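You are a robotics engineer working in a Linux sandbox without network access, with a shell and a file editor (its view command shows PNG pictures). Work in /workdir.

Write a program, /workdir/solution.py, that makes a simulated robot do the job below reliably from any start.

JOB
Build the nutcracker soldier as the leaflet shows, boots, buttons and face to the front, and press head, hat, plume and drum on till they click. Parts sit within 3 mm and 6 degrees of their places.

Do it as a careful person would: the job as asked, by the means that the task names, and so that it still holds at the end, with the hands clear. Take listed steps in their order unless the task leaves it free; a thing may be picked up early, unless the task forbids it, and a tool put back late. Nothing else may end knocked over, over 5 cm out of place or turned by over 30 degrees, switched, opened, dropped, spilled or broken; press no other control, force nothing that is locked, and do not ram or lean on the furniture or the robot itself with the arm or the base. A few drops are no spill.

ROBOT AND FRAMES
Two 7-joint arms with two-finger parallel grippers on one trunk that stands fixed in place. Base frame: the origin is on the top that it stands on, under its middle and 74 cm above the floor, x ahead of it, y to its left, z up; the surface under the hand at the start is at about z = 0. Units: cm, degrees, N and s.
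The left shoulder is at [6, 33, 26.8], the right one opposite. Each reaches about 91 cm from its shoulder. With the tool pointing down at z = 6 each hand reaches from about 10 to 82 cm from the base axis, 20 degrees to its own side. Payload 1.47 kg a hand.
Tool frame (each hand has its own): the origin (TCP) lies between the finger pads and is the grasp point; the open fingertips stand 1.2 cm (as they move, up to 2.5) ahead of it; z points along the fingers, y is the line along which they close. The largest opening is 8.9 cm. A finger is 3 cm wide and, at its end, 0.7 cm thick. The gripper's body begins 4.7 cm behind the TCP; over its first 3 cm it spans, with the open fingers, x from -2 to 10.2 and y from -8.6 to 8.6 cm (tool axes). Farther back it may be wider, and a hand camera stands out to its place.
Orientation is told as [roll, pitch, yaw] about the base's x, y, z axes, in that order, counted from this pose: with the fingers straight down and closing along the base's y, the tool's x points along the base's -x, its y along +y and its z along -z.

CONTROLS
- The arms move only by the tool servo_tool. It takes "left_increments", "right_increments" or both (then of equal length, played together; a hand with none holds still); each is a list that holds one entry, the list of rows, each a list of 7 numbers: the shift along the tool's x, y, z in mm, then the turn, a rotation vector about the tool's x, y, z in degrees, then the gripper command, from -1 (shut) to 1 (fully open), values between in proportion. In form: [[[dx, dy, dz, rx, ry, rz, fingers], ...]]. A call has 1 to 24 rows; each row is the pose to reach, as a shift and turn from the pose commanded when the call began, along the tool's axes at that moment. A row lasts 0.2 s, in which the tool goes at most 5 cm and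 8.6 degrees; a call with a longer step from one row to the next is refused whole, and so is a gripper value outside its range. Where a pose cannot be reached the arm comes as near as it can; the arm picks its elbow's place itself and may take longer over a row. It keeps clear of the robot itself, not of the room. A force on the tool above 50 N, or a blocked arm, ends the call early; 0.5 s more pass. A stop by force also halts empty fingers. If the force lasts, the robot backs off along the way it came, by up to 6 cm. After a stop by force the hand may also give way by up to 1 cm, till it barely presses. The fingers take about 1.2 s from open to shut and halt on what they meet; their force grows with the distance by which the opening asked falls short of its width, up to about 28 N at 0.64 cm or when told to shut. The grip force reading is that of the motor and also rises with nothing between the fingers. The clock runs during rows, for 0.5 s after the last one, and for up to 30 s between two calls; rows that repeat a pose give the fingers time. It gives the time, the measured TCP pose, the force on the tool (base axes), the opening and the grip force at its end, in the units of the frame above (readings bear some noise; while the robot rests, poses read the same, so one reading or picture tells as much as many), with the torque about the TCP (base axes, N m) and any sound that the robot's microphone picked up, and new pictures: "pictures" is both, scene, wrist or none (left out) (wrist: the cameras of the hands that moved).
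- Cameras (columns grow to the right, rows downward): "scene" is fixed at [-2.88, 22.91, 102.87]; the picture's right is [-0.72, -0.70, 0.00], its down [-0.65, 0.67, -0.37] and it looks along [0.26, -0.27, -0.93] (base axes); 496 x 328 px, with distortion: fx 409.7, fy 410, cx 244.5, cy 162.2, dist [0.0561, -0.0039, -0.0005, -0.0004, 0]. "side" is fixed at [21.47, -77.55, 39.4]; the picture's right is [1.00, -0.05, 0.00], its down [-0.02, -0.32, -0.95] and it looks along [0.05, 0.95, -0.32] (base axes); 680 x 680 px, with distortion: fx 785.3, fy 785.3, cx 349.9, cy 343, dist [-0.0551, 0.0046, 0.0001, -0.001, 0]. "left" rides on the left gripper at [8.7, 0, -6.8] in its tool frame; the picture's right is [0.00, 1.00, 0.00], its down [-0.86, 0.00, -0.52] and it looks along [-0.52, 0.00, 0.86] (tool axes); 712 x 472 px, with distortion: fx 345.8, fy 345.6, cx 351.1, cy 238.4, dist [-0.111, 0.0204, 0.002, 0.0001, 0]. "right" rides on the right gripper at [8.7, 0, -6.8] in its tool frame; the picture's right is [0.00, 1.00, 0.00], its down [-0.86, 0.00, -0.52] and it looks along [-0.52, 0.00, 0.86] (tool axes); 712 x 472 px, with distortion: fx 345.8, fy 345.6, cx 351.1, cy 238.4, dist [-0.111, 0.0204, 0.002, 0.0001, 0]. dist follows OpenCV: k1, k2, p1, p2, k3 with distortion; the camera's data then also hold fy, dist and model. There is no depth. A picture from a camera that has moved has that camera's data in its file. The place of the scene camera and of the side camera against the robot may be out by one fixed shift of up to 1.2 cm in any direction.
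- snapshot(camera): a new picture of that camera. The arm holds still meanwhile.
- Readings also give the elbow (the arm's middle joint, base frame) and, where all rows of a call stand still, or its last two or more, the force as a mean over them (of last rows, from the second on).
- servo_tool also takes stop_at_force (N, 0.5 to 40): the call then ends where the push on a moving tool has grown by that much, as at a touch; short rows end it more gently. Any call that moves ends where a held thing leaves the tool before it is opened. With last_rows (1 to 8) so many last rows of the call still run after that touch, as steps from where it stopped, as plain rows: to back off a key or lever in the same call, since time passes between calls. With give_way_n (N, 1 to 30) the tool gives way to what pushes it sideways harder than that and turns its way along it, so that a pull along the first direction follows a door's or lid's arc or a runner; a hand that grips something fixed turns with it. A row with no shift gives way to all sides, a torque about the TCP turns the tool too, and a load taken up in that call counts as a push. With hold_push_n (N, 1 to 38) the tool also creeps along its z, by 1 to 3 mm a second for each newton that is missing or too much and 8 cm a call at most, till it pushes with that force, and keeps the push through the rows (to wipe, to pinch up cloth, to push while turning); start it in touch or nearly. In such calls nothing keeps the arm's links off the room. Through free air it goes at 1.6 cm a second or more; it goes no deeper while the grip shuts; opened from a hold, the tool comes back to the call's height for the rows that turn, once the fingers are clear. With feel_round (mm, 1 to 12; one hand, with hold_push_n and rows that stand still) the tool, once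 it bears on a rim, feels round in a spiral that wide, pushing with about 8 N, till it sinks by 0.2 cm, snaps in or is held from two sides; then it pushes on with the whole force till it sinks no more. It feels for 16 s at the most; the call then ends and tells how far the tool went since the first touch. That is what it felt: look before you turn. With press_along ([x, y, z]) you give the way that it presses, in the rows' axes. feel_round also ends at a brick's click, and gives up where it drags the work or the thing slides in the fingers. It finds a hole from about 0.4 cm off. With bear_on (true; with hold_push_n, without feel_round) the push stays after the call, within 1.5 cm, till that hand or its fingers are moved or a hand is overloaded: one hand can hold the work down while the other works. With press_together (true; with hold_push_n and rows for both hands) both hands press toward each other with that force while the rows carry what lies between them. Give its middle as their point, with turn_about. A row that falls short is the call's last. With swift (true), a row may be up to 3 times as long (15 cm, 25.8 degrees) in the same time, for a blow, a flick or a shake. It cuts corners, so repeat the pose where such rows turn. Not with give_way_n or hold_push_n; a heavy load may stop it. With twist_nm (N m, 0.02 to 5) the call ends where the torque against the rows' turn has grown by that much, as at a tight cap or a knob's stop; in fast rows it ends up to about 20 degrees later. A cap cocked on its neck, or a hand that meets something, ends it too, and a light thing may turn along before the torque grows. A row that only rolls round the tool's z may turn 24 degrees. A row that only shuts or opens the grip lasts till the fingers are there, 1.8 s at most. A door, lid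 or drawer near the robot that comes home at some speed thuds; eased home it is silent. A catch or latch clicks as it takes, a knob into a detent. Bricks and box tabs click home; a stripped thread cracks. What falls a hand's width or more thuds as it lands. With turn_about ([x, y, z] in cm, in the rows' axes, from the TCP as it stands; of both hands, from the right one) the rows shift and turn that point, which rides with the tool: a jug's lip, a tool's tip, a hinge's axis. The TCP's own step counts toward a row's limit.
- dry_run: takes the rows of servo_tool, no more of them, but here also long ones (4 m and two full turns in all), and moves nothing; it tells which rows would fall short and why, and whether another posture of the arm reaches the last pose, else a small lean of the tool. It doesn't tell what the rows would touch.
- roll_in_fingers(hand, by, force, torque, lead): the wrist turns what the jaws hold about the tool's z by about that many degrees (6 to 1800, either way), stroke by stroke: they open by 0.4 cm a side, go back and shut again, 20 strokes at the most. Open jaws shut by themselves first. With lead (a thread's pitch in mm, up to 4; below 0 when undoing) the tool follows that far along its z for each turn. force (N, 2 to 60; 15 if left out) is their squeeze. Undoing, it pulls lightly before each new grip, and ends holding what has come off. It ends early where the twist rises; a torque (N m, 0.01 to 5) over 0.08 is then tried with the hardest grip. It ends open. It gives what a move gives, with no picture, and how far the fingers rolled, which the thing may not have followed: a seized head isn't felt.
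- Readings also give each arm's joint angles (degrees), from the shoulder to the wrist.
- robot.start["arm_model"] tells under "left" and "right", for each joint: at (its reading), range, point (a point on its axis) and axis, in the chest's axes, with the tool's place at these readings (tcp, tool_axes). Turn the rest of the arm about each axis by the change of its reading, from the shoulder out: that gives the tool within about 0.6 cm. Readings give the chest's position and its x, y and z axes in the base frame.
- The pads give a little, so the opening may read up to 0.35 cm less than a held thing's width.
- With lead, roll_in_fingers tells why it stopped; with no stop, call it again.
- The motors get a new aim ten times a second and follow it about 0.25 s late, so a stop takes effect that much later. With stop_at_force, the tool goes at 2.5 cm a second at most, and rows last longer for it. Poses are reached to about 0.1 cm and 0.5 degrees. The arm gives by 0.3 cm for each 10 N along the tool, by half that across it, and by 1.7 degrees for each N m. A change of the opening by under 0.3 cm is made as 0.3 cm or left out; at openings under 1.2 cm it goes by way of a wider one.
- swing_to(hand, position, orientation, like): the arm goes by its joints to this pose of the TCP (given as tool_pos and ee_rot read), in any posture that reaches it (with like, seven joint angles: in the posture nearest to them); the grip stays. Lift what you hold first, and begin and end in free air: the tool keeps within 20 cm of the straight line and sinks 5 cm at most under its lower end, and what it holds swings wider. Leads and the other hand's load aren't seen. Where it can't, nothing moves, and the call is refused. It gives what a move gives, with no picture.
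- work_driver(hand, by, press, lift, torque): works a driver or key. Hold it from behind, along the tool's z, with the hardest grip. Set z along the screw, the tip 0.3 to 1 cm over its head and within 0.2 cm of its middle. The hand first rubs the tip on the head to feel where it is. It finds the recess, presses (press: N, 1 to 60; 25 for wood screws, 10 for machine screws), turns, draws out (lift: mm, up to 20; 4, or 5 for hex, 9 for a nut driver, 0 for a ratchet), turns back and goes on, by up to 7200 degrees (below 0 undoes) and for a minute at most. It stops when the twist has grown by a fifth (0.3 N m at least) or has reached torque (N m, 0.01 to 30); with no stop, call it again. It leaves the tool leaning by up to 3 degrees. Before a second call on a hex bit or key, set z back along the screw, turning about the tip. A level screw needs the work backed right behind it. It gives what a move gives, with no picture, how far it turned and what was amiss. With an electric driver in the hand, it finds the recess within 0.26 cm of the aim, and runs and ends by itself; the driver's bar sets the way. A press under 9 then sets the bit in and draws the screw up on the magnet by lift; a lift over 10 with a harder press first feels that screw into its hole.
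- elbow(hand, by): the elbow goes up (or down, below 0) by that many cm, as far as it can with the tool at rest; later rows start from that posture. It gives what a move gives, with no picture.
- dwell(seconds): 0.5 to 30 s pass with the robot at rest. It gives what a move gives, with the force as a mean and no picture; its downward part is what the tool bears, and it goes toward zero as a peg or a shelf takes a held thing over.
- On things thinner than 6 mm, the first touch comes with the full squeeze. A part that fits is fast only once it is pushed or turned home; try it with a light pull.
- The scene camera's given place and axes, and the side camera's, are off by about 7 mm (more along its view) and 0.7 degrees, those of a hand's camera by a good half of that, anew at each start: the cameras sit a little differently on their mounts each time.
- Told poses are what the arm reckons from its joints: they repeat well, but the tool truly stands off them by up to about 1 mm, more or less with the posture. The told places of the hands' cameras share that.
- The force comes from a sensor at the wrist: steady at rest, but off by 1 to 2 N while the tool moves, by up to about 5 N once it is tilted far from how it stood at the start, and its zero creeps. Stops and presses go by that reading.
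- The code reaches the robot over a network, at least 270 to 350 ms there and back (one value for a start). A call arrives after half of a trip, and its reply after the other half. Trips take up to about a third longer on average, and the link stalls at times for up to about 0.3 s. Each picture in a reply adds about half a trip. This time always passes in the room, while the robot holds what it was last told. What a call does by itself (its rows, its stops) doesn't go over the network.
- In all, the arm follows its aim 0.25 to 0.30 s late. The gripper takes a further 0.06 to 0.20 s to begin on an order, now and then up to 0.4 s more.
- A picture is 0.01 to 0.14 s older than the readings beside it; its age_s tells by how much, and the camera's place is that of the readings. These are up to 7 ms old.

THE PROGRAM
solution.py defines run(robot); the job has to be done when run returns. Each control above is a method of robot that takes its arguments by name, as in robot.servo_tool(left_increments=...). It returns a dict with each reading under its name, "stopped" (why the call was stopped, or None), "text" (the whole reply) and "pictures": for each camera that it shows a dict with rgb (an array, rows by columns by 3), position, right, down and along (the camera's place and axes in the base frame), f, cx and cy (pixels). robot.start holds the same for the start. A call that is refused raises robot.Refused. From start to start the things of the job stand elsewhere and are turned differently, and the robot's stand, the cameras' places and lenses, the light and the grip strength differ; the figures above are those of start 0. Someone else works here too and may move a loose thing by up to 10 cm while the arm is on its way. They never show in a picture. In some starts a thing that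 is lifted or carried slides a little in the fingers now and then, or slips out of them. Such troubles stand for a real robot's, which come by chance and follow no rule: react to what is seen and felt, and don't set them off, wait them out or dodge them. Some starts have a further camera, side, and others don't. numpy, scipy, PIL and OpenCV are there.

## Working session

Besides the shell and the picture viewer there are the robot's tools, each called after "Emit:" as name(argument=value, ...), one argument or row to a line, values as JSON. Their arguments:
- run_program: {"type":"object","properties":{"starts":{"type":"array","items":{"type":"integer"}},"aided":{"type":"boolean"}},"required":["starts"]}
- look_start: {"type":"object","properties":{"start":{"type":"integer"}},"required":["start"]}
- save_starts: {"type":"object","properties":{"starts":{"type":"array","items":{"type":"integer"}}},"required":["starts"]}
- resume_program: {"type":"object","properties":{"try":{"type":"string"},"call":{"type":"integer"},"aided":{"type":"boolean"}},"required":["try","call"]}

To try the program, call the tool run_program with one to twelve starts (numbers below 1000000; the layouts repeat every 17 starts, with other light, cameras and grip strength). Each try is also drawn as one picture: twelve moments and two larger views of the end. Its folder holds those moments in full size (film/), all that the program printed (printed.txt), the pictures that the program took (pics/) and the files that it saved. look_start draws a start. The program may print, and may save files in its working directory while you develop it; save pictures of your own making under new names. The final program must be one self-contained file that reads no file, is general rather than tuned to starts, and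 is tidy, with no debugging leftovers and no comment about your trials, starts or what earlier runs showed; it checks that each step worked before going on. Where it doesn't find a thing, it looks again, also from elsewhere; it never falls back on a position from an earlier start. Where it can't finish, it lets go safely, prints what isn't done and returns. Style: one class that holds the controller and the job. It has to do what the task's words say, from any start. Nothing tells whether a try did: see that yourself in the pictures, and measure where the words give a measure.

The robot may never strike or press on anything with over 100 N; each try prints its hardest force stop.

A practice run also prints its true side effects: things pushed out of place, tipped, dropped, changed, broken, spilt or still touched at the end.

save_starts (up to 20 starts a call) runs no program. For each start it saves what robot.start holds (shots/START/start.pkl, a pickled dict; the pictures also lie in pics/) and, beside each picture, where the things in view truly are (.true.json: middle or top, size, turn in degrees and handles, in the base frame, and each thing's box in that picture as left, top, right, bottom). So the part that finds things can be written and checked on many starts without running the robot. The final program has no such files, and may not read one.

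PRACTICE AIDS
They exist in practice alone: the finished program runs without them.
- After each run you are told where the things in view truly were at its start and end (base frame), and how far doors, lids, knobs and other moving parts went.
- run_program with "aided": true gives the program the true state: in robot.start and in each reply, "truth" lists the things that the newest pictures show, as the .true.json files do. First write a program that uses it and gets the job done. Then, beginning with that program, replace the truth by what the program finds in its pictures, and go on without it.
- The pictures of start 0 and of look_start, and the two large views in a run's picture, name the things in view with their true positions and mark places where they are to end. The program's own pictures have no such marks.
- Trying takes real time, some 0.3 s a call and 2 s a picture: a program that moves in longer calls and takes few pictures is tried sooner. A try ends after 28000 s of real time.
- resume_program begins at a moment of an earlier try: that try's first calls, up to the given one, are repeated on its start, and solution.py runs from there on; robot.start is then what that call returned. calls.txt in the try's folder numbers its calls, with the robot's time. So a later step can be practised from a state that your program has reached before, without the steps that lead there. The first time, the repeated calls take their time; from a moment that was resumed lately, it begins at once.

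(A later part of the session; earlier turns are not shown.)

```bash
cd /workdir/dev; sed -n '/^SHAPES/,$p' p0b_shapes.py | head -220; cat q55.py
```

```text
SHAPES = {
    "leaflet": shape(
        [block((-21, 21), (0, 0.3), (0.3, 30.5), ANY, BOARD)] + [
            block(across, (-0.02, 0.1), up, paint, BOARD) for across, up, paint in (
                ((12.5, 19.7), (4.1, 9.5), GREEN), ((5, 11), (2.2, 3.6), GREEN), ((-19, -13), (18.6, 20.4), GREEN),
                ((6.5, 9.7), (6.6, 9.1), RED), ((-0.8, 1.2), (21.4, 23.6), RED), ((7.2, 9), (10.7, 12.3), BLACK),
                ((-17.4, -15.1), (6.2, 8.4), BLACK), ((-14.7, -12.6), (11.8, 14), BLACK))],
        [block((-21.5, 21.5), (-0.3, 3), (0, 31), at=BOARD), block((-21, 21), (0, 12), (0, 16))],
        ([GREEN], 0.0), grain=0.7),
    "tin": shape([rod(0, 11.8, 5.4, BUSY)], [bound(0, 12.3, 6.0)], ([BUSY], 10.0), grain=1.3, turns_freely=True),
    "glass": shape([rod(2, 17, 0.9, BRUSHES), rod(17, 23, 0.9, BUSY)], [bound(0, 25, 7.0)], ([BRUSHES], 10.0),
                   grain=0.6, turns_freely=True),
    "rack": shape(
        [block((-6, 6), (-10, 10), (0, RACK_TOP), WOOD)]
        + [bore(x, y, RACK_TOP, radius) for x in (-3, 3) for y, radius in ((-7, 0.43), (0, 0.9))],
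        [block((-6, 6), (-10, 10), (0, RACK_TOP))], ([WOOD], RACK_TOP), grain=0.9),
    "plinth": shape(
        [block((-7, 7), (-5.2, 5.2), (0, PLINTH_TOP), GREEN)],
        [block((-7, 7), (-5.2, 5.2), (0, PLINTH_TOP)), bound(PLINTH_TOP, 3.1, 0.4, shift(4.3, -2.8))],
        ([GREEN], PLINTH_TOP), grain=0.5,
        marks=[block((-6.6, 6.6), (-5.22, -5.1), (0.65, 1.1), GOLD), peg(PLINTH_TOP, 3.1, at=shift(4.3, -2.8)),
               bore(1.25, 0.8, PLINTH_TOP, 0.43), bore(-1.25, 0.8, PLINTH_TOP, 0.43),
               bore(-5.6, -1.2, PLINTH_TOP, 0.33)]),
    "leg": shape(
        [peg(1.3, 0), peg(8.3, 9.6), rod(1.3, 1.4, 1.05, WHITE), rod(1.31, 4.5, 1.06, BLACK),
         rod(4.5, 4.8, 1.08, GOLD), rod(4.8, 8.3, 1.05, WHITE)],
        [bound(0, 9.6, 0.4), bound(1.3, 8.3, 1.05), block((-0.9, 0.9), (-2.1, 0), (1.3, 2.4))],
        ([BLACK], 3.0), column(2.2, 7.4, 1.05) + column(0.45, 1.2, 0.4) + column(8.4, 9.15, 0.4)
        + [(x, -1.5, 1.9, 0.6) for x in (-0.4, 0.4)],
        marks=[block((-0.9, 0.9), (-2.05, -0.2), (1.35, 2.33), BLACK, rounding=0.38)],
        grain=0.3, tilts=(50, 130), width=2.1, shaft=(1.4, 8.3), holds=(7.0, 6.1, 5.2, 4.0, 2.8), front=(-Y, 100)),
    "coat": shape(
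        [lathe([(2.6, 0)] + rounded(2.6, 6.4, 0.3), RED), rod(0.01, 0.33, 2.63, GOLD), rod(1.2, 2.1, 2.62, BLACK),
         peg(6.4, 7.7)],
        [bound(0, 6.4, 2.6), bound(6.4, 7.7, 0.4)], ([RED], 4.0), drum_balls(0, 6.4, 2.6) + column(6.6, 7.3, 0.4),
        marks=[block((-0.57, 0.57), (-2.67, -2.3), (1.1, 2.2), GOLD)]
        + [dot(2.63, side * angle, z, size, paint) for side in (-1, 1) for angle, z, size, paint in
           ((90, 5.1, 0.43, HOLE), (31.5, 5.15, 0.25, GOLD), (27.2, 4.07, 0.25, GOLD), (22.7, 3.0, 0.25, GOLD))]
        + [rod(z - 0.08, z + 0.08, 2.625, GOLD, arc=(-22, 22)) for z in (3.0, 4.07, 5.15)],
        grain=0.3, tilts=(88, 92), width=5.2, shaft=(2.3, 6.1), holds=(4.6, 3.8), front=(-Y, 55),
        play=(0.1, 0.1, 0.3, 0.7, 0.7, 4.0)),
    "arm": shape(
        [lathe(rounded(0.76, 0, -0.43) + [(0.76, 1.4)], WHITE), rod(1.4, 2.1, 0.85, GOLD), rod(2.1, 6.88, 0.82, RED),
         lathe([(0.84, 6.88)] + rounded(0.84, 7.4, 0.22), GOLD)],
        [bound(0, 7.4, 0.83), bound(0, 2.46, 0.4, ARM_PEG)], ([RED], 4.5),
        column(0.8, 6.6, 0.82) + [(x, 0, 6, 0.45) for x in (-1.3, -2.05)],
        marks=[peg(0.6, 2.46, chamfer=0.17, at=ARM_PEG)],
        grain=0.25, tilts=(85, 105), width=1.65, shaft=(0.5, 7.2), holds=(5.9, 5.0, 4.1, 3.4, 2.2), front=(-X, 100),
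        joint=6.0, play=(0.3, 0.03, 0.04, 5.0, 1.0, 0.5)),
    "head": shape(
        [rod(0, 3.8, 2.1, SKIN), peg(3.8, 5.1)],
        [bound(0, 3.8, 2.15), bound(3.8, 5.1, 0.4), block((-0.3, 0.3), (-2.66, -1.7), (1.7, 2.8)),
         block((-0.85, 0.85), (-2.44, -1.5), (0, 0.8))], ([SKIN, WHITE], 2.0),
        drum_balls(0, 3.8, 2.2) + column(4.0, 4.7, 0.4) + [(0, -2.2, 2.25, 0.6)],
        marks=[rod(0.32, 3.7, 2.19, WHITE, arc=(70, 290)),
               block((-0.3, 0.3), (-2.64, -1.7), (1.7, 2.8), SKIN, rounding=0.2),
               block((-0.85, 0.85), (-2.44, -1.5), (0, 0.8), WHITE, rounding=0.18),
               rod(0.86, 1.28, 2.12, WHITE, arc=(-19, 19)), rod(1.35, 1.65, 2.12, BLACK, arc=(-22, 22))]
        + [dot(2.12, side * 23.3, 2.72, 0.23, BLUE) for side in (-1, 1)],
        grain=0.28, tilts=(86, 94), width=4.3, shaft=(0.3, 3.7), holds=(1.8, 2.3, 2.8), front=(-Y, 70)),
    "hat": shape(
        [lathe([(2.29, 0)] + rounded(2.28, 3.8, 0.18), BLACK), rod(0.01, 0.73, 2.31, GOLD),
         rod(3.1, 3.45, 2.31, GOLD), bore(0, 0, 3.8, 0.38)],
        [bound(0, 3.8, 2.3)], ([BLACK], 2.0), drum_balls(0, 3.8, 2.3),
        tilts=(88, 92), turns_freely=True, width=4.6, shaft=(0.2, 3.6), holds=(1.9, 2.4, 2.9)),
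    "drum": shape(
        [rod(0, 0.37, 1.77, WHITE), rod(0.02, 0.35, 1.84, GOLD), rod(0.1, 2.4, 1.8, BLUE),
         rod(2.4, 2.75, 1.84, GOLD), rod(2.4, 2.77, 1.77, WHITE)],
        [bound(0, 2.8, 1.82)], ([BLUE, WHITE], 2.2), drum_balls(0, 2.8, 1.82),
        grain=0.4, tilts=(88, 92), turns_freely=True, width=3.65, shaft=(0.1, 2.7), holds=(1.7, 2.1, 2.5)),
    "plume": shape(
        [peg(1.2, 0, 0.3, 0.08), rod(1.2, 1.46, 0.7, GOLD, sides=16),
         lathe([(0.69, 1.46), (0.71, 2.45), (0.56, 3.2), (0.08, 3.86)], WHITE, sides=16)],
        [bound(0, 1.2, 0.3), bound(1.2, 3.86, 0.7)], ([WHITE], 2.5), column(0.35, 1.0, 0.3) + column(1.9, 3.1, 0.7),
        grain=0.2, tilts=(70, 110), turns_freely=True, width=1.4, shaft=(1.2, 2.9), holds=(2.3, 2.7, 3.1)),
    "staff": shape(
        [rod(0, 13.4, 0.3, GOLD, sides=16), lathe([(0.68, 13.4), (0.7, 14.8), (0.18, 15.6)], GOLD, sides=16)],
        [bound(0, 13.4, 0.3), bound(13.4, 15.6, 0.7)], ([GOLD], 9.0), column(0.35, 13.0, 0.32) + column(14, 14.9, 0.7),
        grain=0.3, tilts=(86, 90), turns_freely=True, width=0.6, shaft=(3.0, 13.0), holds=(6.0, 8.0, 10.0)),
}

# In the order in which they are looked for, with the regions of those that are only in the way.
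THINGS = ("plinth", "rack", "leaflet", "tin", "staff", "plume", "coat", "hat", "drum", "head",
          "one leg", "other leg", "one arm", "other arm", "glass")
REGIONS = {"leaflet": ((42, 74), (-14, 26)), "tin": ((18, 54), (-54, -26)), "glass": ((18, 56), (42, 74))}
RACK_HOLES = {"leg": (-7, RACK_TOP - 1.3), "arm": (0, 0.5), "staff": (7, 0.5), "plume": (7, RACK_TOP - 1.2)}
# Where fingertips press on a part that clicks: the height on it and their opening.
PRESS_AT = {"head": (3.8, 1.4), "hat": (3.8, 0.0), "plume": (3.6, 0.5), "drum": (2.77, 0.0)}
PARTS_REGION, WHOLE_TABLE = ((-6, 62), (-42, 58)), ((-12, 72), (-60, 74))
# Dark discs on the drum's underside: its hole and, to compare with, its whole skin.
DRUM_DISCS = [sampled([disc], [disc, *SHAPES["drum"].solids], 0.12)
              for disc in (rod(-0.01, 0.1, 0.3, BLACK), rod(-0.01, 0.1, 1.4, BLACK))]
BLOT = shape([rod(-2.5, 2.5, 5.0, ANY)], [], None)  # covers a place that only looked like a lost thing


def seat_on(base, offset, depth, way=Z, clicks=False, any_spin=False):
    """Where a part goes: its pose on a base, how deep its joint is and the way out of it."""
    return Record(base=base, offset=offset, depth=depth, way=way, clicks=clicks, any_spin=any_spin)


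# The steps of the leaflet.
STEPS = {
    "leg": [seat_on("plinth", shift(x, 0.8, PLINTH_TOP - 1.3), 1.3) for x in (1.25, -1.25)],
    "coat": [seat_on("plinth", shift(0, 0.8, 8.8), 1.3)],
    "arm": [seat_on("coat", turn(Z, side) @ shift(3.45, 0, -0.9), 1.6, way=X) for side in (0, 180)],
    "head": [seat_on("coat", shift(z=6.4), 1.3, clicks=True)],
    "hat": [seat_on("head", shift(z=3.8), 1.3, clicks=True)],
    "plume": [seat_on("hat", shift(z=2.6), 1.2, clicks=True)],
    "staff": [seat_on("plinth", shift(-5.6, -1.2, 0.42), 1.38)],
    "drum": [seat_on("plinth", shift(4.3, -2.8, PLINTH_TOP), 1.3, clicks=True)],
}


# ------------------------------------------------------------------------------ grasps

# How much wider than a part the fingers open to take it, to take it in a tight place and to let it go.
GAPE, NARROW_GAPE, RELEASE = 1.6, 0.7, 1.1
EASING = 0.25  # by so much the fingers open first, so that they guide the staff without gripping it
# The heights and slants at which fingers may hold the seated staff.
STAFF_HOLDS = ((10.5, 45), (10.5, 60), (10.5, 75), (10.5, 90), (8.5, 45), (8.5, 75), (6.5, 45), (5.0, 45), (5.0, 60))
# Where a peg is tried, beside its place as seen, and turned by how much. The figure rides up over
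# an arm's peg that is a little high, but is pushed away by one that is low.
PEG_TRIES = [((0, 0, 0), 0)] * 2 + [(0.22 * turn(Z, angle)[:3, 0], 0) for angle in (0, 180, 90, 270)]
ARM_TRIES = [((0, 0, up), spin) for up, spin in ((0.09, 0), (0.17, 0), (0.11, 4), (0.11, -4),
                                                 (0.03, 0), (0.11, 8), (0.11, -8), (0.26, 0))]
# How a part may be in its seat other than home: a staff leans, an arm stands off, sags and swings,
# and a part with a bore tips over the end of its peg.
TIPPED = [turn(Z, way) @ shift(z=0.035 * tilt) @ turn(X, tilt) @ turn(Z, -way)
          for way in range(0, 360, 45) for tilt in (12, 22, 32)]
ASKEW = {"head": TIPPED, "hat": TIPPED, "drum": TIPPED,
         "staff": [turn(Z, way) @ turn(X, 2.7) for way in range(0, 360, 60)],
         "arm": [shift(out, 0, 6 - 0.2 * out) @ turn(Y, 7 * out) @ turn(X, swing) @ shift(z=-6.0)
                 for out in (0, 0.45, 0.9) for swing in range(-21, 22, 7)]}
STIRRING = np.array([0.055 * min(3, row, 22 - row) * turn(Z, 35 * row)[:3, 0] for row in range(1, 23)])
SLANTS = np.arange(-150, 151, 15)
AZIMUTHS = np.arange(0, 360, 15)


def grasp_choices(shape_, pose):
    """Tool poses in a part's frame by slant, azimuth and place on the pads, and their costs.

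    The fingers always close across the part's axis. Of a part that lies at this pose, one
    azimuth has them close level.
    """
    tip = fingertip(shape_.width)
    places = np.array([shift(aside, 0, hold) for hold in shape_.holds for aside in np.arange(-1.5, 1.6, 0.15)])
    planar = places @ spins(Y, SLANTS)[:, None] @ TOOL_DOWN @ shift(z=1.2 - tip)
    x, _, z = np.moveaxis(transform(inverse(planar), np.outer(np.arange(*shape_.shaft, 0.1), Z)), -1, 0)
    inside = np.minimum(np.minimum(1.5 - np.abs(x), tip - z), z - tip + 3.8).clip(0, 0.7)
    contact = inside.sum(-1) / 7
    cost = np.where((contact > 0.35) & (inside.max(-1) > 0.38), 1.1 / (contact + 0.05), np.inf)
    body = hand_balls(shape_.width)
    body = body[body[:, 2] < -4]
    cost[(distance_to(shape_.bounds, transform(planar, body[:, :3])) < body[:, 3] - 0.4).any(-1)] = np.inf
    level = np.degrees(np.arctan2(pose[2, 1], pose[2, 0])) if abs(pose[2, 2]) < 0.97 else 0.0
    grasps = spins(Z, AZIMUTHS + (level + 7.5) % 15 - 7.5)[:, None] @ planar[:, None]
    cost = np.repeat(cost[:, None] + np.abs(SLANTS + 5)[:, None, None] / 120, len(AZIMUTHS), 1)
    proud = shape_.points[np.hypot(*shape_.points[:, :2].T) > shape_.width / 2 + 0.1]
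    for some, their_cost in zip(grasps.reshape(-1, *grasps.shape[2:]), cost.reshape(-1, cost.shape[2])):
        x, y, z = np.moveaxis(transform(inverse(some), proud), -1, 0)
        their_cost[((np.abs(x) < 1.8) & (np.abs(y) > shape_.width / 2 + 0.1) & (z < tip + 0.3)).any(-1)] = np.inf
    eye = transform(grasps, CAMERA_MOUNT[:3, 3]) - [0, 0, shape_.holds[0]]
    front, easy = shape_.front
    cost += np.maximum(angle_between(eye, front) - easy, 0) / 30 + np.maximum(35 - angle_between(eye, Z), 0) / 25
    return grasps, cost


def moved_by(poses, steps):
    """Poses (..., 4, 4) shifted by steps (..., 3) along the base's axes."""
    poses = np.array(poses)
    poses[..., :3, 3] += steps
    return poses


# ---------------------------------------------------------------------------- pictures

# How far (cm and degrees) a camera may be off in one picture, and on its mount.
ARM_SLACK = np.array([0.025] * 3 + [0.035] * 3)
MOUNT_SLACK = np.array([0.35, 0.35, 0.6, 0.35, 0.35, 0.35])
# How far a held part may be off: when just taken, in a firm grip, and once it has slid in the fingers.
TAKEN = np.array([0.12, 0.06, 0.08, 0.6, 0.6, 5.0])
FIRM = np.array([0.03, 0.03, 0.03, 0.3, 0.3, 1.0])
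SLIPPED = np.array([0.3, 0.05, 0.5, 0.6, 5.0, 6.0])
EDGE_WEIGHT = 1.0  # per pixel squared; neighbouring edge points share their errors
GLARE = 240  # where a picture is brighter than this, light paints cannot be told apart
GRID_STEP = 1 / 190
GRID = np.stack(np.meshgrid(np.arange(-215, 216), np.arange(-135, 136)), -1) * GRID_STEP


def to_pixels(view, spots):
    """Pixels for spots, which are (x / z, y / z) in the camera's axes."""
    k1, k2, p1, p2, k3 = view.distortion
    x, y = spots[..., 0], spots[..., 1]
    r = x * x + y * y
    scale = 1 + r * (k1 + r * (k2 + r * k3))
    bent = np.stack([x * scale + 2 * p1 * x * y + p2 * (r + 2 * x * x),
                     y * scale + 2 * p2 * x * y + p1 * (r + 2 * y * y)], -1)
    return (bent * view.focal + view.middle).astype(np.float32)


def in_picture(view, spots, border):
    pixels = to_pixels(view, spots)
    return ((pixels > border) & (pixels < np.array(view.rgb.shape[1::-1]) - 1 - border)
            & (np.abs(spots) < 1.25)).all(-1)


def tones(rgb):
    logs = np.log(np.maximum(rgb, 0).astype(np.float32) + 10)
    return np.stack([logs.mean(-1), logs[..., 0] - logs[..., 1], logs[..., 2] - logs[..., 1]], -1)


def paint_costs(tone):
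    """How unlikely tones (..., 3) are for each paint up to ANY, along a new first axis."""
    costs = []
    for light, red, blue, *spreads in COLOURS.tolist():
        along = unit([red, blue]).tolist()
        d_red, d_blue = tone[..., 1] - red, tone[..., 2] - blue
        offsets = tone[..., 0] - light, d_red * along[0] + d_blue * along[1], d_blue * along[0] - d_red * along[1]
        square = sum((offset / spread) ** 2 for offset, spread in zip(offsets, spreads))
        costs.append(np.minimum(3.5 * np.log1p(square / 4) + float(np.log(np.prod(spreads))), 0))
from rp import *
run=sys.argv[1]; L=loadp(run); ims=[]; lab=[]
for t,r in L[1:]:
    if int(sys.argv[2])<=r['n']<=int(sys.argv[3]):
        for h,p in r.get('pictures',{}).items(): ims.append(cv2.resize(p['rgb'],(534,354),interpolation=cv2.INTER_AREA)); lab.append('%d %s'%(r['n'],h))
mont(ims[:12],3 if len(ims)>8 or len(ims)<7 else 4,labels=lab)
```

```bash
cd /workdir; printf 'def run(robot):\n    robot.snapshot(camera="scene")\n' > solution.py; awk 'NR%10==0{printf "%s:%s ", $1,$2}' runs/037_start147/calls.txt; ls runs/037_start147/pics/*.png | wc -l; python - <<'E'
import glob,cv2,numpy as np
fs=[f for f in sorted(glob.glob('/workdir/runs/037_start147/pics/*.png')) if 30<=int(f.split('/')[-1][:3])<=300]
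fs=fs[::max(1,len(fs)//48)][:56]
ims=[]
for f in fs:
    im=cv2.resize(cv2.imread(f),(200,133),interpolation=cv2.INTER_AREA); cv2.putText(im,f.split('/')[-1][:5],(2,14),0,.5,(0,255,255),1); ims.append(im)
while len(ims)%8: ims.append(ims[0]*0)
cv2.imwrite('/workdir/view/a.png',np.vstack([np.hstack(ims[i:i+8]) for i in range(0,len(ims),8)]))
E
```

```text
10:33.9 20:80.5 30:134.3 40:162.5 50:188.1 60:223.2 70:251.1 80:277.5 90:306.2 100:363.0 110:387.7 120:427.2 130:458.7 140:488.6 150:517.4 160:542.1 170:572.6 180:596.3 190:632.5 200:662.2 210:697.3 220:729.7 230:755.3 240:787.9 250:812.8 260:839.0 270:865.3 280:890.6 290:917.1 300:950.6 310:975.8 320:1002.7 330:1032.2 340:1057.1 350:1085.1 360:1106.8 370:1140.2 380:1172.3 390:1195.6 400:1221.9 410:1245.9 420:1277.5 430:1316.9 440:1346.4 450:1376.9 460:1400.9 470:1429.2 480:1456.3 490:1483.3 500:1512.8 218
```

View /workdir/view/a.png

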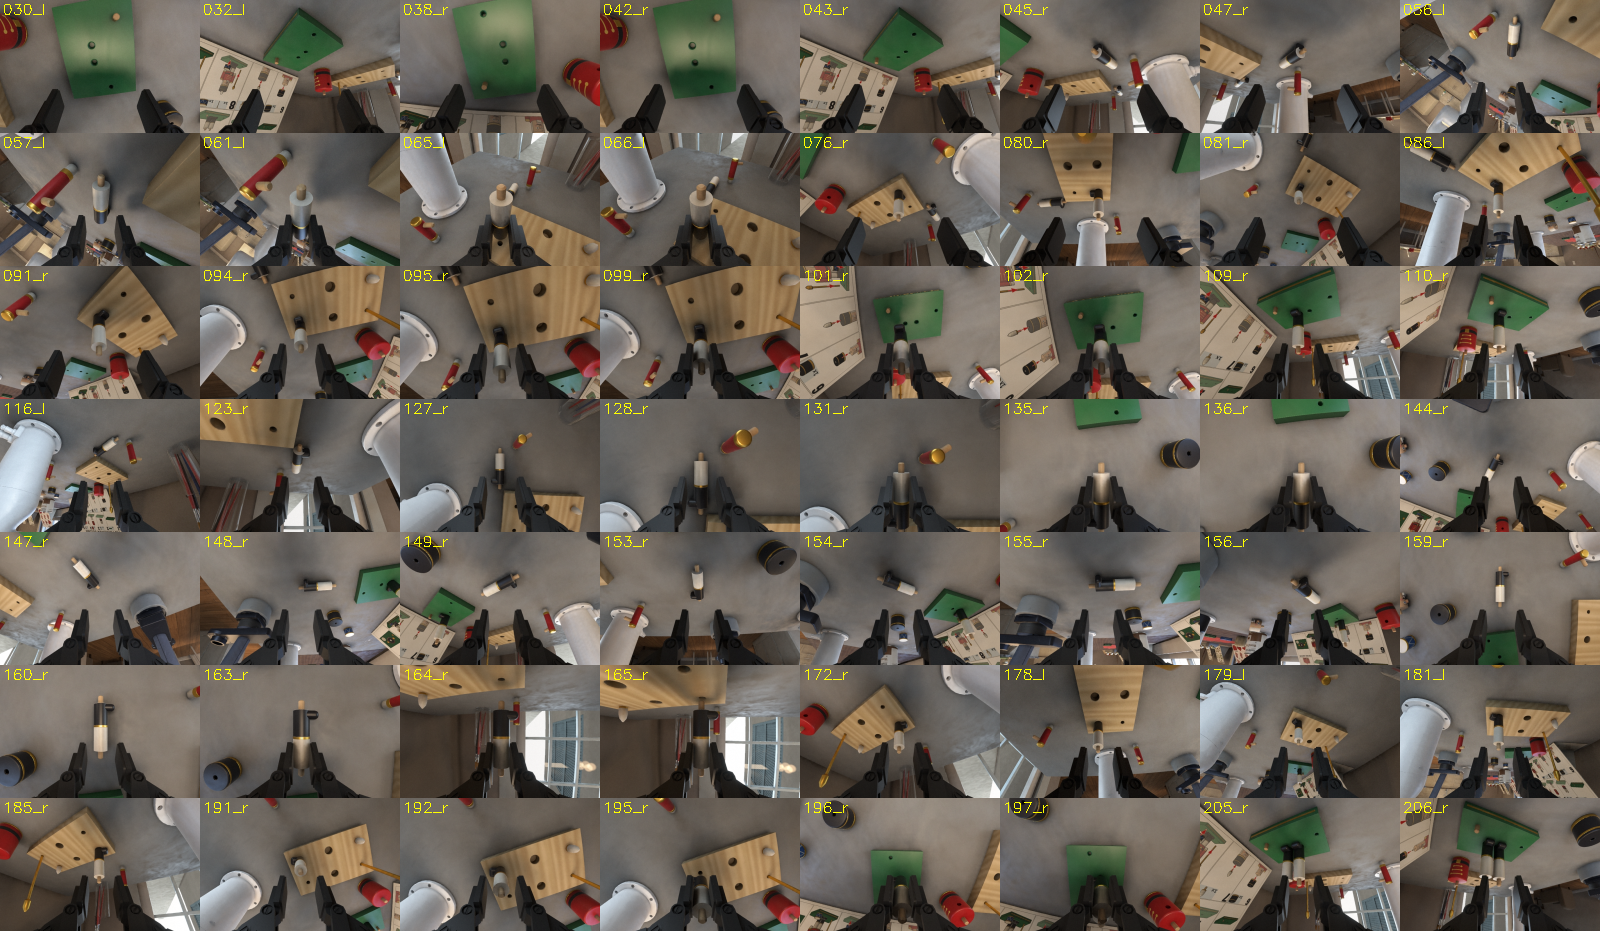

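Emit:
resume_program(
  try="037_start147",
  call=165,
)

```text
start 147: the program ran to its end; ended at 562 s after 1 calls; force stops 0; side effects: none; picture: runs/038_start147/film.png
truly, at the start (base frame, cm): nutcracker plinth middle [37.8, 7.6, 1.6], turned 8.0 degrees; booted leg middle [20.6, 44.2, 1.0], turned -176.0 degrees; booted leg middle [19.1, 21.4, 1.1], turned -167.0 degrees; soldier coat middle [41.3, 21.6, 3.9], turned 24.0 degrees; soldier arm middle [25.1, 50.5, 3.7], turned -143.0 degrees; soldier arm middle [14.3, 24.8, 3.7], turned -147.0 degrees; gilt staff middle [39.9, 30.2, 8.3], turned -90.0 degrees; soldier head middle [24.1, -18.0, 1.9], turned 114.0 degrees; soldier hat middle [26.0, -5.2, 1.9], turned 45.0 degrees; hat plume middle [39.7, 36.1, 3.2], turned -90.0 degrees; toy drum middle [34.3, -16.7, 1.4], turned -162.0 degrees; art brush middle [39.0, 58.2, 12.6], turned -72.0 degrees; art brush middle [40.0, 58.8, 12.6], turned -40.0 degrees; art brush middle [40.5, 60.5, 12.6], turned 8.0 degrees; art brush middle [39.8, 61.5, 12.5], turned 5.0 degrees; tall glass middle [38.3, 60.1, 7.5], turned -90.0 degrees
truly, at the end (base frame, cm): nutcracker plinth middle [37.8, 7.4, 1.6], turned 8.0 degrees; booted leg middle [36.5, 7.5, 5.3], turned 9.0 degrees; booted leg middle [39.0, 7.9, 5.3], turned 9.0 degrees; soldier coat middle [41.3, 21.6, 3.9], turned 24.0 degrees; soldier arm middle [25.1, 50.5, 3.7], turned -143.0 degrees; soldier arm middle [14.3, 24.8, 3.7], turned -147.0 degrees; gilt staff middle [39.7, 30.5, 8.3], turned -90.0 degrees; soldier head middle [24.1, -18.0, 1.9], turned 114.0 degrees; soldier hat middle [26.0, -5.2, 1.9], turned 45.0 degrees; hat plume middle [39.6, 36.1, 3.2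], turned -90.0 degrees; toy drum middle [34.3, -16.7, 1.4], turned -162.0 degrees; drying rack middle [32.6, 33.1, 1.2], turned -90.0 degrees; nutcracker leaflet middle [58.4, -1.9, 13.3], turned -93.0 degrees; art brush middle [39.0, 58.2, 12.6], turned -72.0 degrees; art brush middle [40.0, 58.8, 12.6], turned -40.0 degrees; art brush middle [40.5, 60.5, 12.6], turned 8.0 degrees
```

Emit:
resume_program(
  try="037_start147",
  call=215,
)

```text
start 147: the program ran to its end; ended at 715 s after 1 calls; force stops 0; side effects: none; picture: runs/039_start147/film.png
truly, at the start (base frame, cm): nutcracker plinth middle [37.8, 7.6, 1.6], turned 8.0 degrees; booted leg middle [20.6, 44.2, 1.0], turned -176.0 degrees; booted leg middle [19.1, 21.4, 1.1], turned -167.0 degrees; soldier coat middle [41.3, 21.6, 3.9], turned 24.0 degrees; soldier arm middle [25.1, 50.5, 3.7], turned -143.0 degrees; soldier arm middle [14.3, 24.8, 3.7], turned -147.0 degrees; gilt staff middle [39.9, 30.2, 8.3], turned -90.0 degrees; soldier head middle [24.1, -18.0, 1.9], turned 114.0 degrees; soldier hat middle [26.0, -5.2, 1.9], turned 45.0 degrees; hat plume middle [39.7, 36.1, 3.2], turned -90.0 degrees; toy drum middle [34.3, -16.7, 1.4], turned -162.0 degrees; art brush middle [39.0, 58.2, 12.6], turned -72.0 degrees; art brush middle [40.0, 58.8, 12.6], turned -40.0 degrees; art brush middle [40.5, 60.5, 12.6], turned 8.0 degrees; art brush middle [39.8, 61.5, 12.5], turned 5.0 degrees; tall glass middle [38.3, 60.1, 7.5], turned -90.0 degrees
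truly, at the end (base frame, cm): nutcracker plinth middle [37.8, 7.4, 1.6], turned 8.0 degrees; booted leg middle [36.5, 7.5, 5.3], turned 9.0 degrees; booted leg middle [39.0, 7.9, 5.3], turned 9.0 degrees; soldier coat middle [37.7, 8.2, 12.7], turned 8.0 degrees; soldier arm middle [25.1, 50.5, 3.7], turned -143.0 degrees; soldier arm middle [32.2, 35.5, 4.2], turned 58.0 degrees; gilt staff middle [39.7, 30.5, 8.3], turned -90.0 degrees; soldier head middle [24.1, -18.0, 1.9], turned 114.0 degrees; soldier hat middle [26.0, -5.2, 1.9], turned 45.0 degrees; hat plume middle [39.6, 36.1, 3.2], turned -90.0 degrees; toy drum middle [34.3, -16.7, 1.4], turned -162.0 degrees; drying rack middle [32.6, 33.1, 1.2], turned -90.0 degrees; art brush middle [39.0, 58.2, 12.6], turned -72.0 degrees; art brush middle [40.0, 58.8, 12.6], turned -40.0 degrees; art brush middle [40.5, 60.5, 12.6], turned 8.0 degrees; art brush middle [39.8, 61.5, 12.5], turned 5.0 degrees
```

Emit:
resume_program(
  try="037_start147",
  call=300,
)

```text
start 147: the program ran to its end; ended at 953 s after 1 calls; force stops 0; side effects: none; picture: runs/040_start147/film.png
truly, at the start (base frame, cm): nutcracker plinth middle [37.8, 7.6, 1.6], turned 8.0 degrees; booted leg middle [20.6, 44.2, 1.0], turned -176.0 degrees; booted leg middle [19.1, 21.4, 1.1], turned -167.0 degrees; soldier coat middle [41.3, 21.6, 3.9], turned 24.0 degrees; soldier arm middle [25.1, 50.5, 3.7], turned -143.0 degrees; soldier arm middle [14.3, 24.8, 3.7], turned -147.0 degrees; gilt staff middle [39.9, 30.2, 8.3], turned -90.0 degrees; soldier head middle [24.1, -18.0, 1.9], turned 114.0 degrees; soldier hat middle [26.0, -5.2, 1.9], turned 45.0 degrees; hat plume middle [39.7, 36.1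, 3.2], turned -90.0 degrees; toy drum middle [34.3, -16.7, 1.4], turned -162.0 degrees; art brush middle [39.0, 58.2, 12.6], turned -72.0 degrees; art brush middle [40.0, 58.8, 12.6], turned -40.0 degrees; art brush middle [40.5, 60.5, 12.6], turned 8.0 degrees; art brush middle [39.8, 61.5, 12.5], turned 5.0 degrees; tall glass middle [38.3, 60.1, 7.5], turned -90.0 degrees
truly, at the end (base frame, cm): nutcracker plinth middle [37.4, 7.4, 1.6], turned 9.0 degrees; booted leg middle [36.1, 7.5, 5.3], turned 10.0 degrees; booted leg middle [38.6, 7.9, 5.3], turned 10.0 degrees; soldier coat middle [37.3, 8.2, 12.7], turned 10.0 degrees; soldier arm middle [48.3, 10.4, 1.6], turned 165.0 degrees; soldier arm middle [34.6, 7.8, 11.6], turned -170.0 degrees; gilt staff middle [39.8, 30.4, 8.3], turned -90.0 degrees; soldier head middle [24.1, -18.0, 1.9], turned 114.0 degrees; soldier hat middle [26.0, -5.2, 1.9], turned 45.0 degrees; hat plume middle [39.6, 36.1, 3.2], turned -90.0 degrees; toy drum middle [34.3, -16.7, 1.4], turned -162.0 degrees; nutcracker leaflet middle [58.4, -1.9, 13.3], turned -93.0 degrees; drying rack middle [32.6, 33.1, 1.2], turned -90.0 degrees
```

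```bash
ls /workdir/runs | tail -5
```

```text
037_start153
037_start154
038_start147
039_start147
040_start147
```

Emit:
resume_program(
  try="037_start147",
  call=335,
)

```text
start 147: the program ran to its end; ended at 1045 s after 1 calls; force stops 0; side effects: nc head is still touched; picture: runs/041_start147/film.png
truly, at the start (base frame, cm): nutcracker plinth middle [37.8, 7.6, 1.6], turned 8.0 degrees; booted leg middle [20.6, 44.2, 1.0], turned -176.0 degrees; booted leg middle [19.1, 21.4, 1.1], turned -167.0 degrees; soldier coat middle [41.3, 21.6, 3.9], turned 24.0 degrees; soldier arm middle [25.1, 50.5, 3.7], turned -143.0 degrees; soldier arm middle [14.3, 24.8, 3.7], turned -147.0 degrees; gilt staff middle [39.9, 30.2, 8.3], turned -90.0 degrees; soldier head middle [24.1, -18.0, 1.9], turned 114.0 degrees; soldier hat middle [26.0, -5.2, 1.9], turned 45.0 degrees; hat plume middle [39.7, 36.1, 3.2], turned -90.0 degrees; toy drum middle [34.3, -16.7, 1.4], turned -162.0 degrees; art brush middle [39.0, 58.2, 12.6], turned -72.0 degrees; art brush middle [40.0, 58.8, 12.6], turned -40.0 degrees; art brush middle [40.5, 60.5, 12.6], turned 8.0 degrees; art brush middle [39.8, 61.5, 12.5], turned 5.0 degrees; tall glass middle [38.3, 60.1, 7.5], turned -90.0 degrees
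truly, at the end (base frame, cm): nutcracker plinth middle [37.4, 7.4, 1.6], turned 9.0 degrees; booted leg middle [36.1, 7.5, 5.3], turned 10.0 degrees; booted leg middle [38.6, 7.9, 5.3], turned 10.0 degrees; soldier coat middle [37.3, 8.2, 12.7], turned 10.0 degrees; soldier arm middle [48.3, 10.4, 1.6], turned 165.0 degrees; soldier arm middle [34.6, 7.8, 11.6], turned -170.0 degrees; gilt staff middle [39.8, 30.4, 8.3], turned -90.0 degrees; soldier head middle [24.0, -17.9, 32.1], turned 114.0 degrees; soldier hat middle [26.0, -5.2, 1.9], turned 45.0 degrees; hat plume middle [39.6, 36.1, 3.2], turned -90.0 degrees; toy drum middle [34.3, -16.7, 1.4], turned -162.0 degrees; wood stain tin middle [36.5, -39.0, 5.9], turned -105.0 degrees; nutcracker leaflet middle [58.4, -1.9, 13.3], turned -93.0 degrees
```

```bash
cd /workdir; python - <<'E'
import glob,cv2,numpy as np
fs=[f for f in sorted(glob.glob('/workdir/runs/037_start147/pics/*.png')) if 300<=int(f.split('/')[-1][:3])]
print(len(fs),fs[-1])
fs=fs[:64]
ims=[]
for f in fs:
    im=cv2.resize(cv2.imread(f),(200,133),interpolation=cv2.INTER_AREA); cv2.putText(im,f.split('/')[-1][:5],(2,14),0,.5,(0,255,255),1); ims.append(im)
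while len(ims)%8: ims.append(ims[0]*0)
cv2.imwrite('/workdir/view/a.png',np.vstack([np.hstack(ims[i:i+8]) for i in range(0,len(ims),8)]))
E
cat runs/037_start147/pics/205_right.json
```

```text
111 /workdir/runs/037_start147/pics/561_left.png
{"position": [31.39, -7.65, 14.29], "right": [-0.9559, 0.2939, -0.0005], "down": [0.1334, 0.4354, 0.8903], "along": [0.2619, 0.8509, -0.4554], "f": 345.8, "cx": 351.1, "cy": 238.4, "fy": 345.6, "dist": [-0.111, 0.0204, 0.002, 0.0001, 0], "model": "radial", "age_s": 0.037}
```

View /workdir/view/a.png

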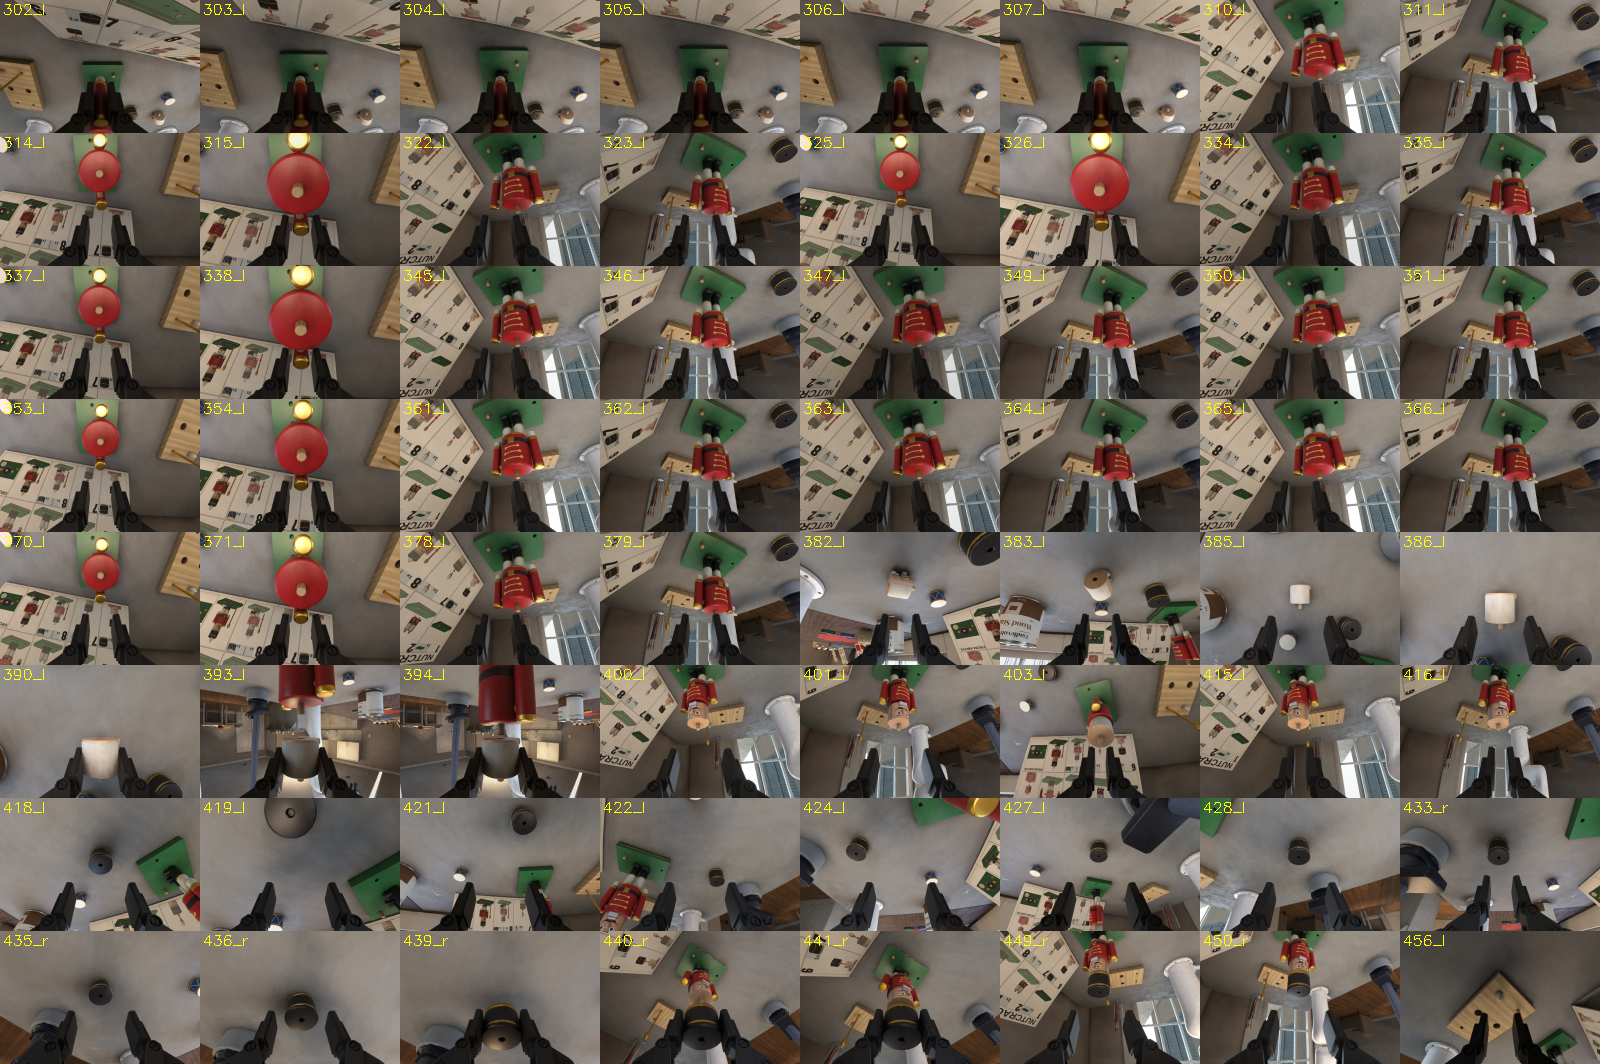

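```bash
cd /workdir/dev; cp final_037.py ../solution.py; cat p1_class.py; sed -n 1,150p p3_vision.py | grep -n "def view_from" -A28; grep -n "def find_spin" -A22 p3_vision.py; grep -n "def at_rest" -A12 p3_vision.py;  grep -n "def calibrate" -A14 p3_vision.py; grep -n "def tool" -A6 p2_motion.py
```

```text
class Builder:
    """The controller of both arms, and the job."""

    def __init__(self, robot):
        self.robot = robot
        self.state = robot.start
        self.arms = {hand: self.read_arm(hand) for hand in HANDS}
        self.asked = {hand: FULL_OPENING for hand in HANDS}
        self.aim = {hand: self.tool(hand) for hand in HANDS}
        self.landings = {hand: 1 for hand in HANDS}
        self.way_back = {hand: [] for hand in HANDS}
        self.mount = {hand: CAMERA_MOUNT for hand in HANDS}
        self.random = np.random.default_rng(0)
        self.snaps = 0
        self.failures = []
        self.dropped = []
        self.cramped = []
        self.things = {name: Record(name=name, kind=name.split()[-1], shape=SHAPES[name.split()[-1]], pose=None,
                                    views=[], lost=False, studied=False, hand=None, grip=None, taken=None,
                                    gape=GAPE, gripped=0.0, seat=None, clicked=False, fault=0.0, corrections=0)
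                       for name in THINGS}

3:    def view_from(self, hand, picture):
4-        """A picture of this hand's camera, with what of the robot is in its way."""
5-        robot = STAND + [one for each in HANDS for one in placed(hand_solids(self.opening(each)), self.tool(each))]
6-        for each in HANDS:
7-            for centre in self.arm_balls(each, self.joints(each)[None])[0]:
8-                robot += placed([LINK], shift(*centre))
9-        return Record(hand=hand, tool=self.tool(hand), rgb=picture["rgb"], robot=robot, off=np.eye(4),
10-                      focal=np.array([picture["f"], picture.get("fy", picture["f"])]),
11-                      middle=np.array([picture["cx"], picture["cy"]]),
12-                      distortion=picture.get("dist", [0.0] * 5), costs=None)
13-
14-    def camera(self, view):
15-        return view.tool @ self.mount[view.hand] @ view.off
16-
17-    def opaque(self, skip=()):
18-        return [thing for thing in self.things.values()
19-                if thing.pose is not None and thing.name not in skip and thing.name != "glass"]
20-
21-    def backdrop(self, views, skip=()):
22-        """Works out what each view would show without the skipped things."""
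23-        for view in views:
24-            if view.costs is None:
25-                depth, paint, _ = cast(view.robot, self.camera(view), GRID.reshape(-1, 2))
26-                view.bare = (np.float32(depth.reshape(GRID.shape[:2]) * in_picture(view, GRID, 1)),
27-                             np.uint8(paint.reshape(GRID.shape[:2])))
28-            view.depth, view.behind = view.bare[0].copy(), view.bare[1].copy()
29-            view.depth[0, 0], view.owner = 0, np.full(GRID.shape[:2], -1, np.int8)
30-            for thing in self.opaque(skip):
31-                self.cover(view, thing)
171:    def find_spin(self, thing, views, grouping):
172-        """Fits a part as it is, and turned about its axis to where the colours of its marks show.
173-
174-        Shadows on the table can look like marks, so there the edges have the say. A held part
175-        seldom rolls, so that needs strong signs. Gives the share of the edges that is found.
176-        """
177-        poses = [thing.pose]
178-        if thing.shape.marks:
179-            self.backdrop(views, skip=[thing.name])
180-            for view in views:
181-                self.cover(view, thing, thing.shape.body)
182-            turned = thing.pose @ spins(Z, np.arange(0, 360, 3))
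183-            merit = ndimage.gaussian_filter1d(self.likeness(thing.shape.marks, turned, views)[0], 0.7, mode="wrap")
184-            least = 0.35 * merit.max() + 0.65 * min(np.median(merit), 0)
185-            while len(poses) < 13 and merit.max() > least:
186-                poses.append(turned[merit.argmax()])
187-                merit[(merit.argmax() + np.arange(-4, 5)) % len(merit)] = -np.inf
188-        results = []
189-        for pose in poses:
190-            self.shift_stack(thing, pose)
191-            group = grouping(thing)
192-            share = self.fit([group], views, (5, 3, 2))[0]
193-            colours = self.likeness(thing.shape.marks, thing.pose[None], views)[0][0] if thing.shape.marks else 0
223:    def at_rest(self, thing):
224-        """A thing that rests, and how far it may be off: seated, standing, set in a hole or lying."""
225-        middle, axis = self.middle(thing), thing.pose[:3, 2]
226-        lowest = transform(thing.pose, thing.shape.corners)[:, 2].min()
227-        if thing.seat:
228-            pivot, slack = thing.pose @ shift(z=thing.shape.joint), thing.shape.play
229-        elif abs(axis[2]) > 0.999 and (not thing.shape.tilts or lowest < 0.1):
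230-            pivot, slack = shift(*middle), (1, 1, 0.004, 0.03, 0.03, 15)
231-        elif abs(axis[2]) > 0.97:
232-            pivot, slack = thing.pose @ shift(z=1.2), (0.2, 0.2, 0.06, 1.5, 1.5, 15)
233-        else:
234-            level = unit(np.cross(Z, axis))
235-            pivot, slack = frame(level, np.cross(axis, level), axis, middle), (0.5, 0.12, 0.5, 2.5, 5, 15)
313:    def calibrate(self, views, reaches):
314-        """Fits the mounts of the cameras together with the places of the things."""
315-        known = [thing for thing in self.things.values() if thing.name not in REGIONS and not thing.lost]
316-        self.fit([self.at_rest(thing) for thing in known], views, reaches, calibrate=True)
317-
318-    def face_right_way(self, thing, views):
319-        """Tells a slab from the same turned by half a turn, by its holes and what stands in them."""
320-        poses = thing.pose @ spins(Z, [0, 180])
321-        if thing.name == "rack":
322-            merit = [self.likeness(SHAPES["staff"], pose @ [shift(x, 7, 0.5) for x in (-3, 3)], views)[0].max()
323-                     for pose in poses]
324-        else:
325-            merit = self.likeness(thing.shape.marks, poses, views)[0]
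326-        thing.pose = poses[np.argmax(merit)]
327-
198:    def tool(self, hand):
199-        pose = shift(*self.state[hand + "_tool_pos"])
200-        pose[:3, :3] = Rotation.from_euler("xyz", self.state[hand + "_ee_rot"], degrees=True).as_matrix()
201-        return pose @ TOOL_DOWN
202-
203-    def joints(self, hand):
204-        return np.array(self.state[hand + "_joint angles"], float)
--
269:    def tools_at(self, hand, joints):
270-        return self.links(hand, joints)[:, 6] @ self.arms[hand].tool
271-
272-    def swing(self, hand, posture):
273-        """Goes to a posture by the joints. Where that is refused, rows take the tool part of the way."""
274-        pose = self.tools_at(hand, posture[None])[0]
275-        angles = Rotation.from_matrix((pose @ TOOL_DOWN)[:3, :3]).as_euler("xyz", degrees=True)
```

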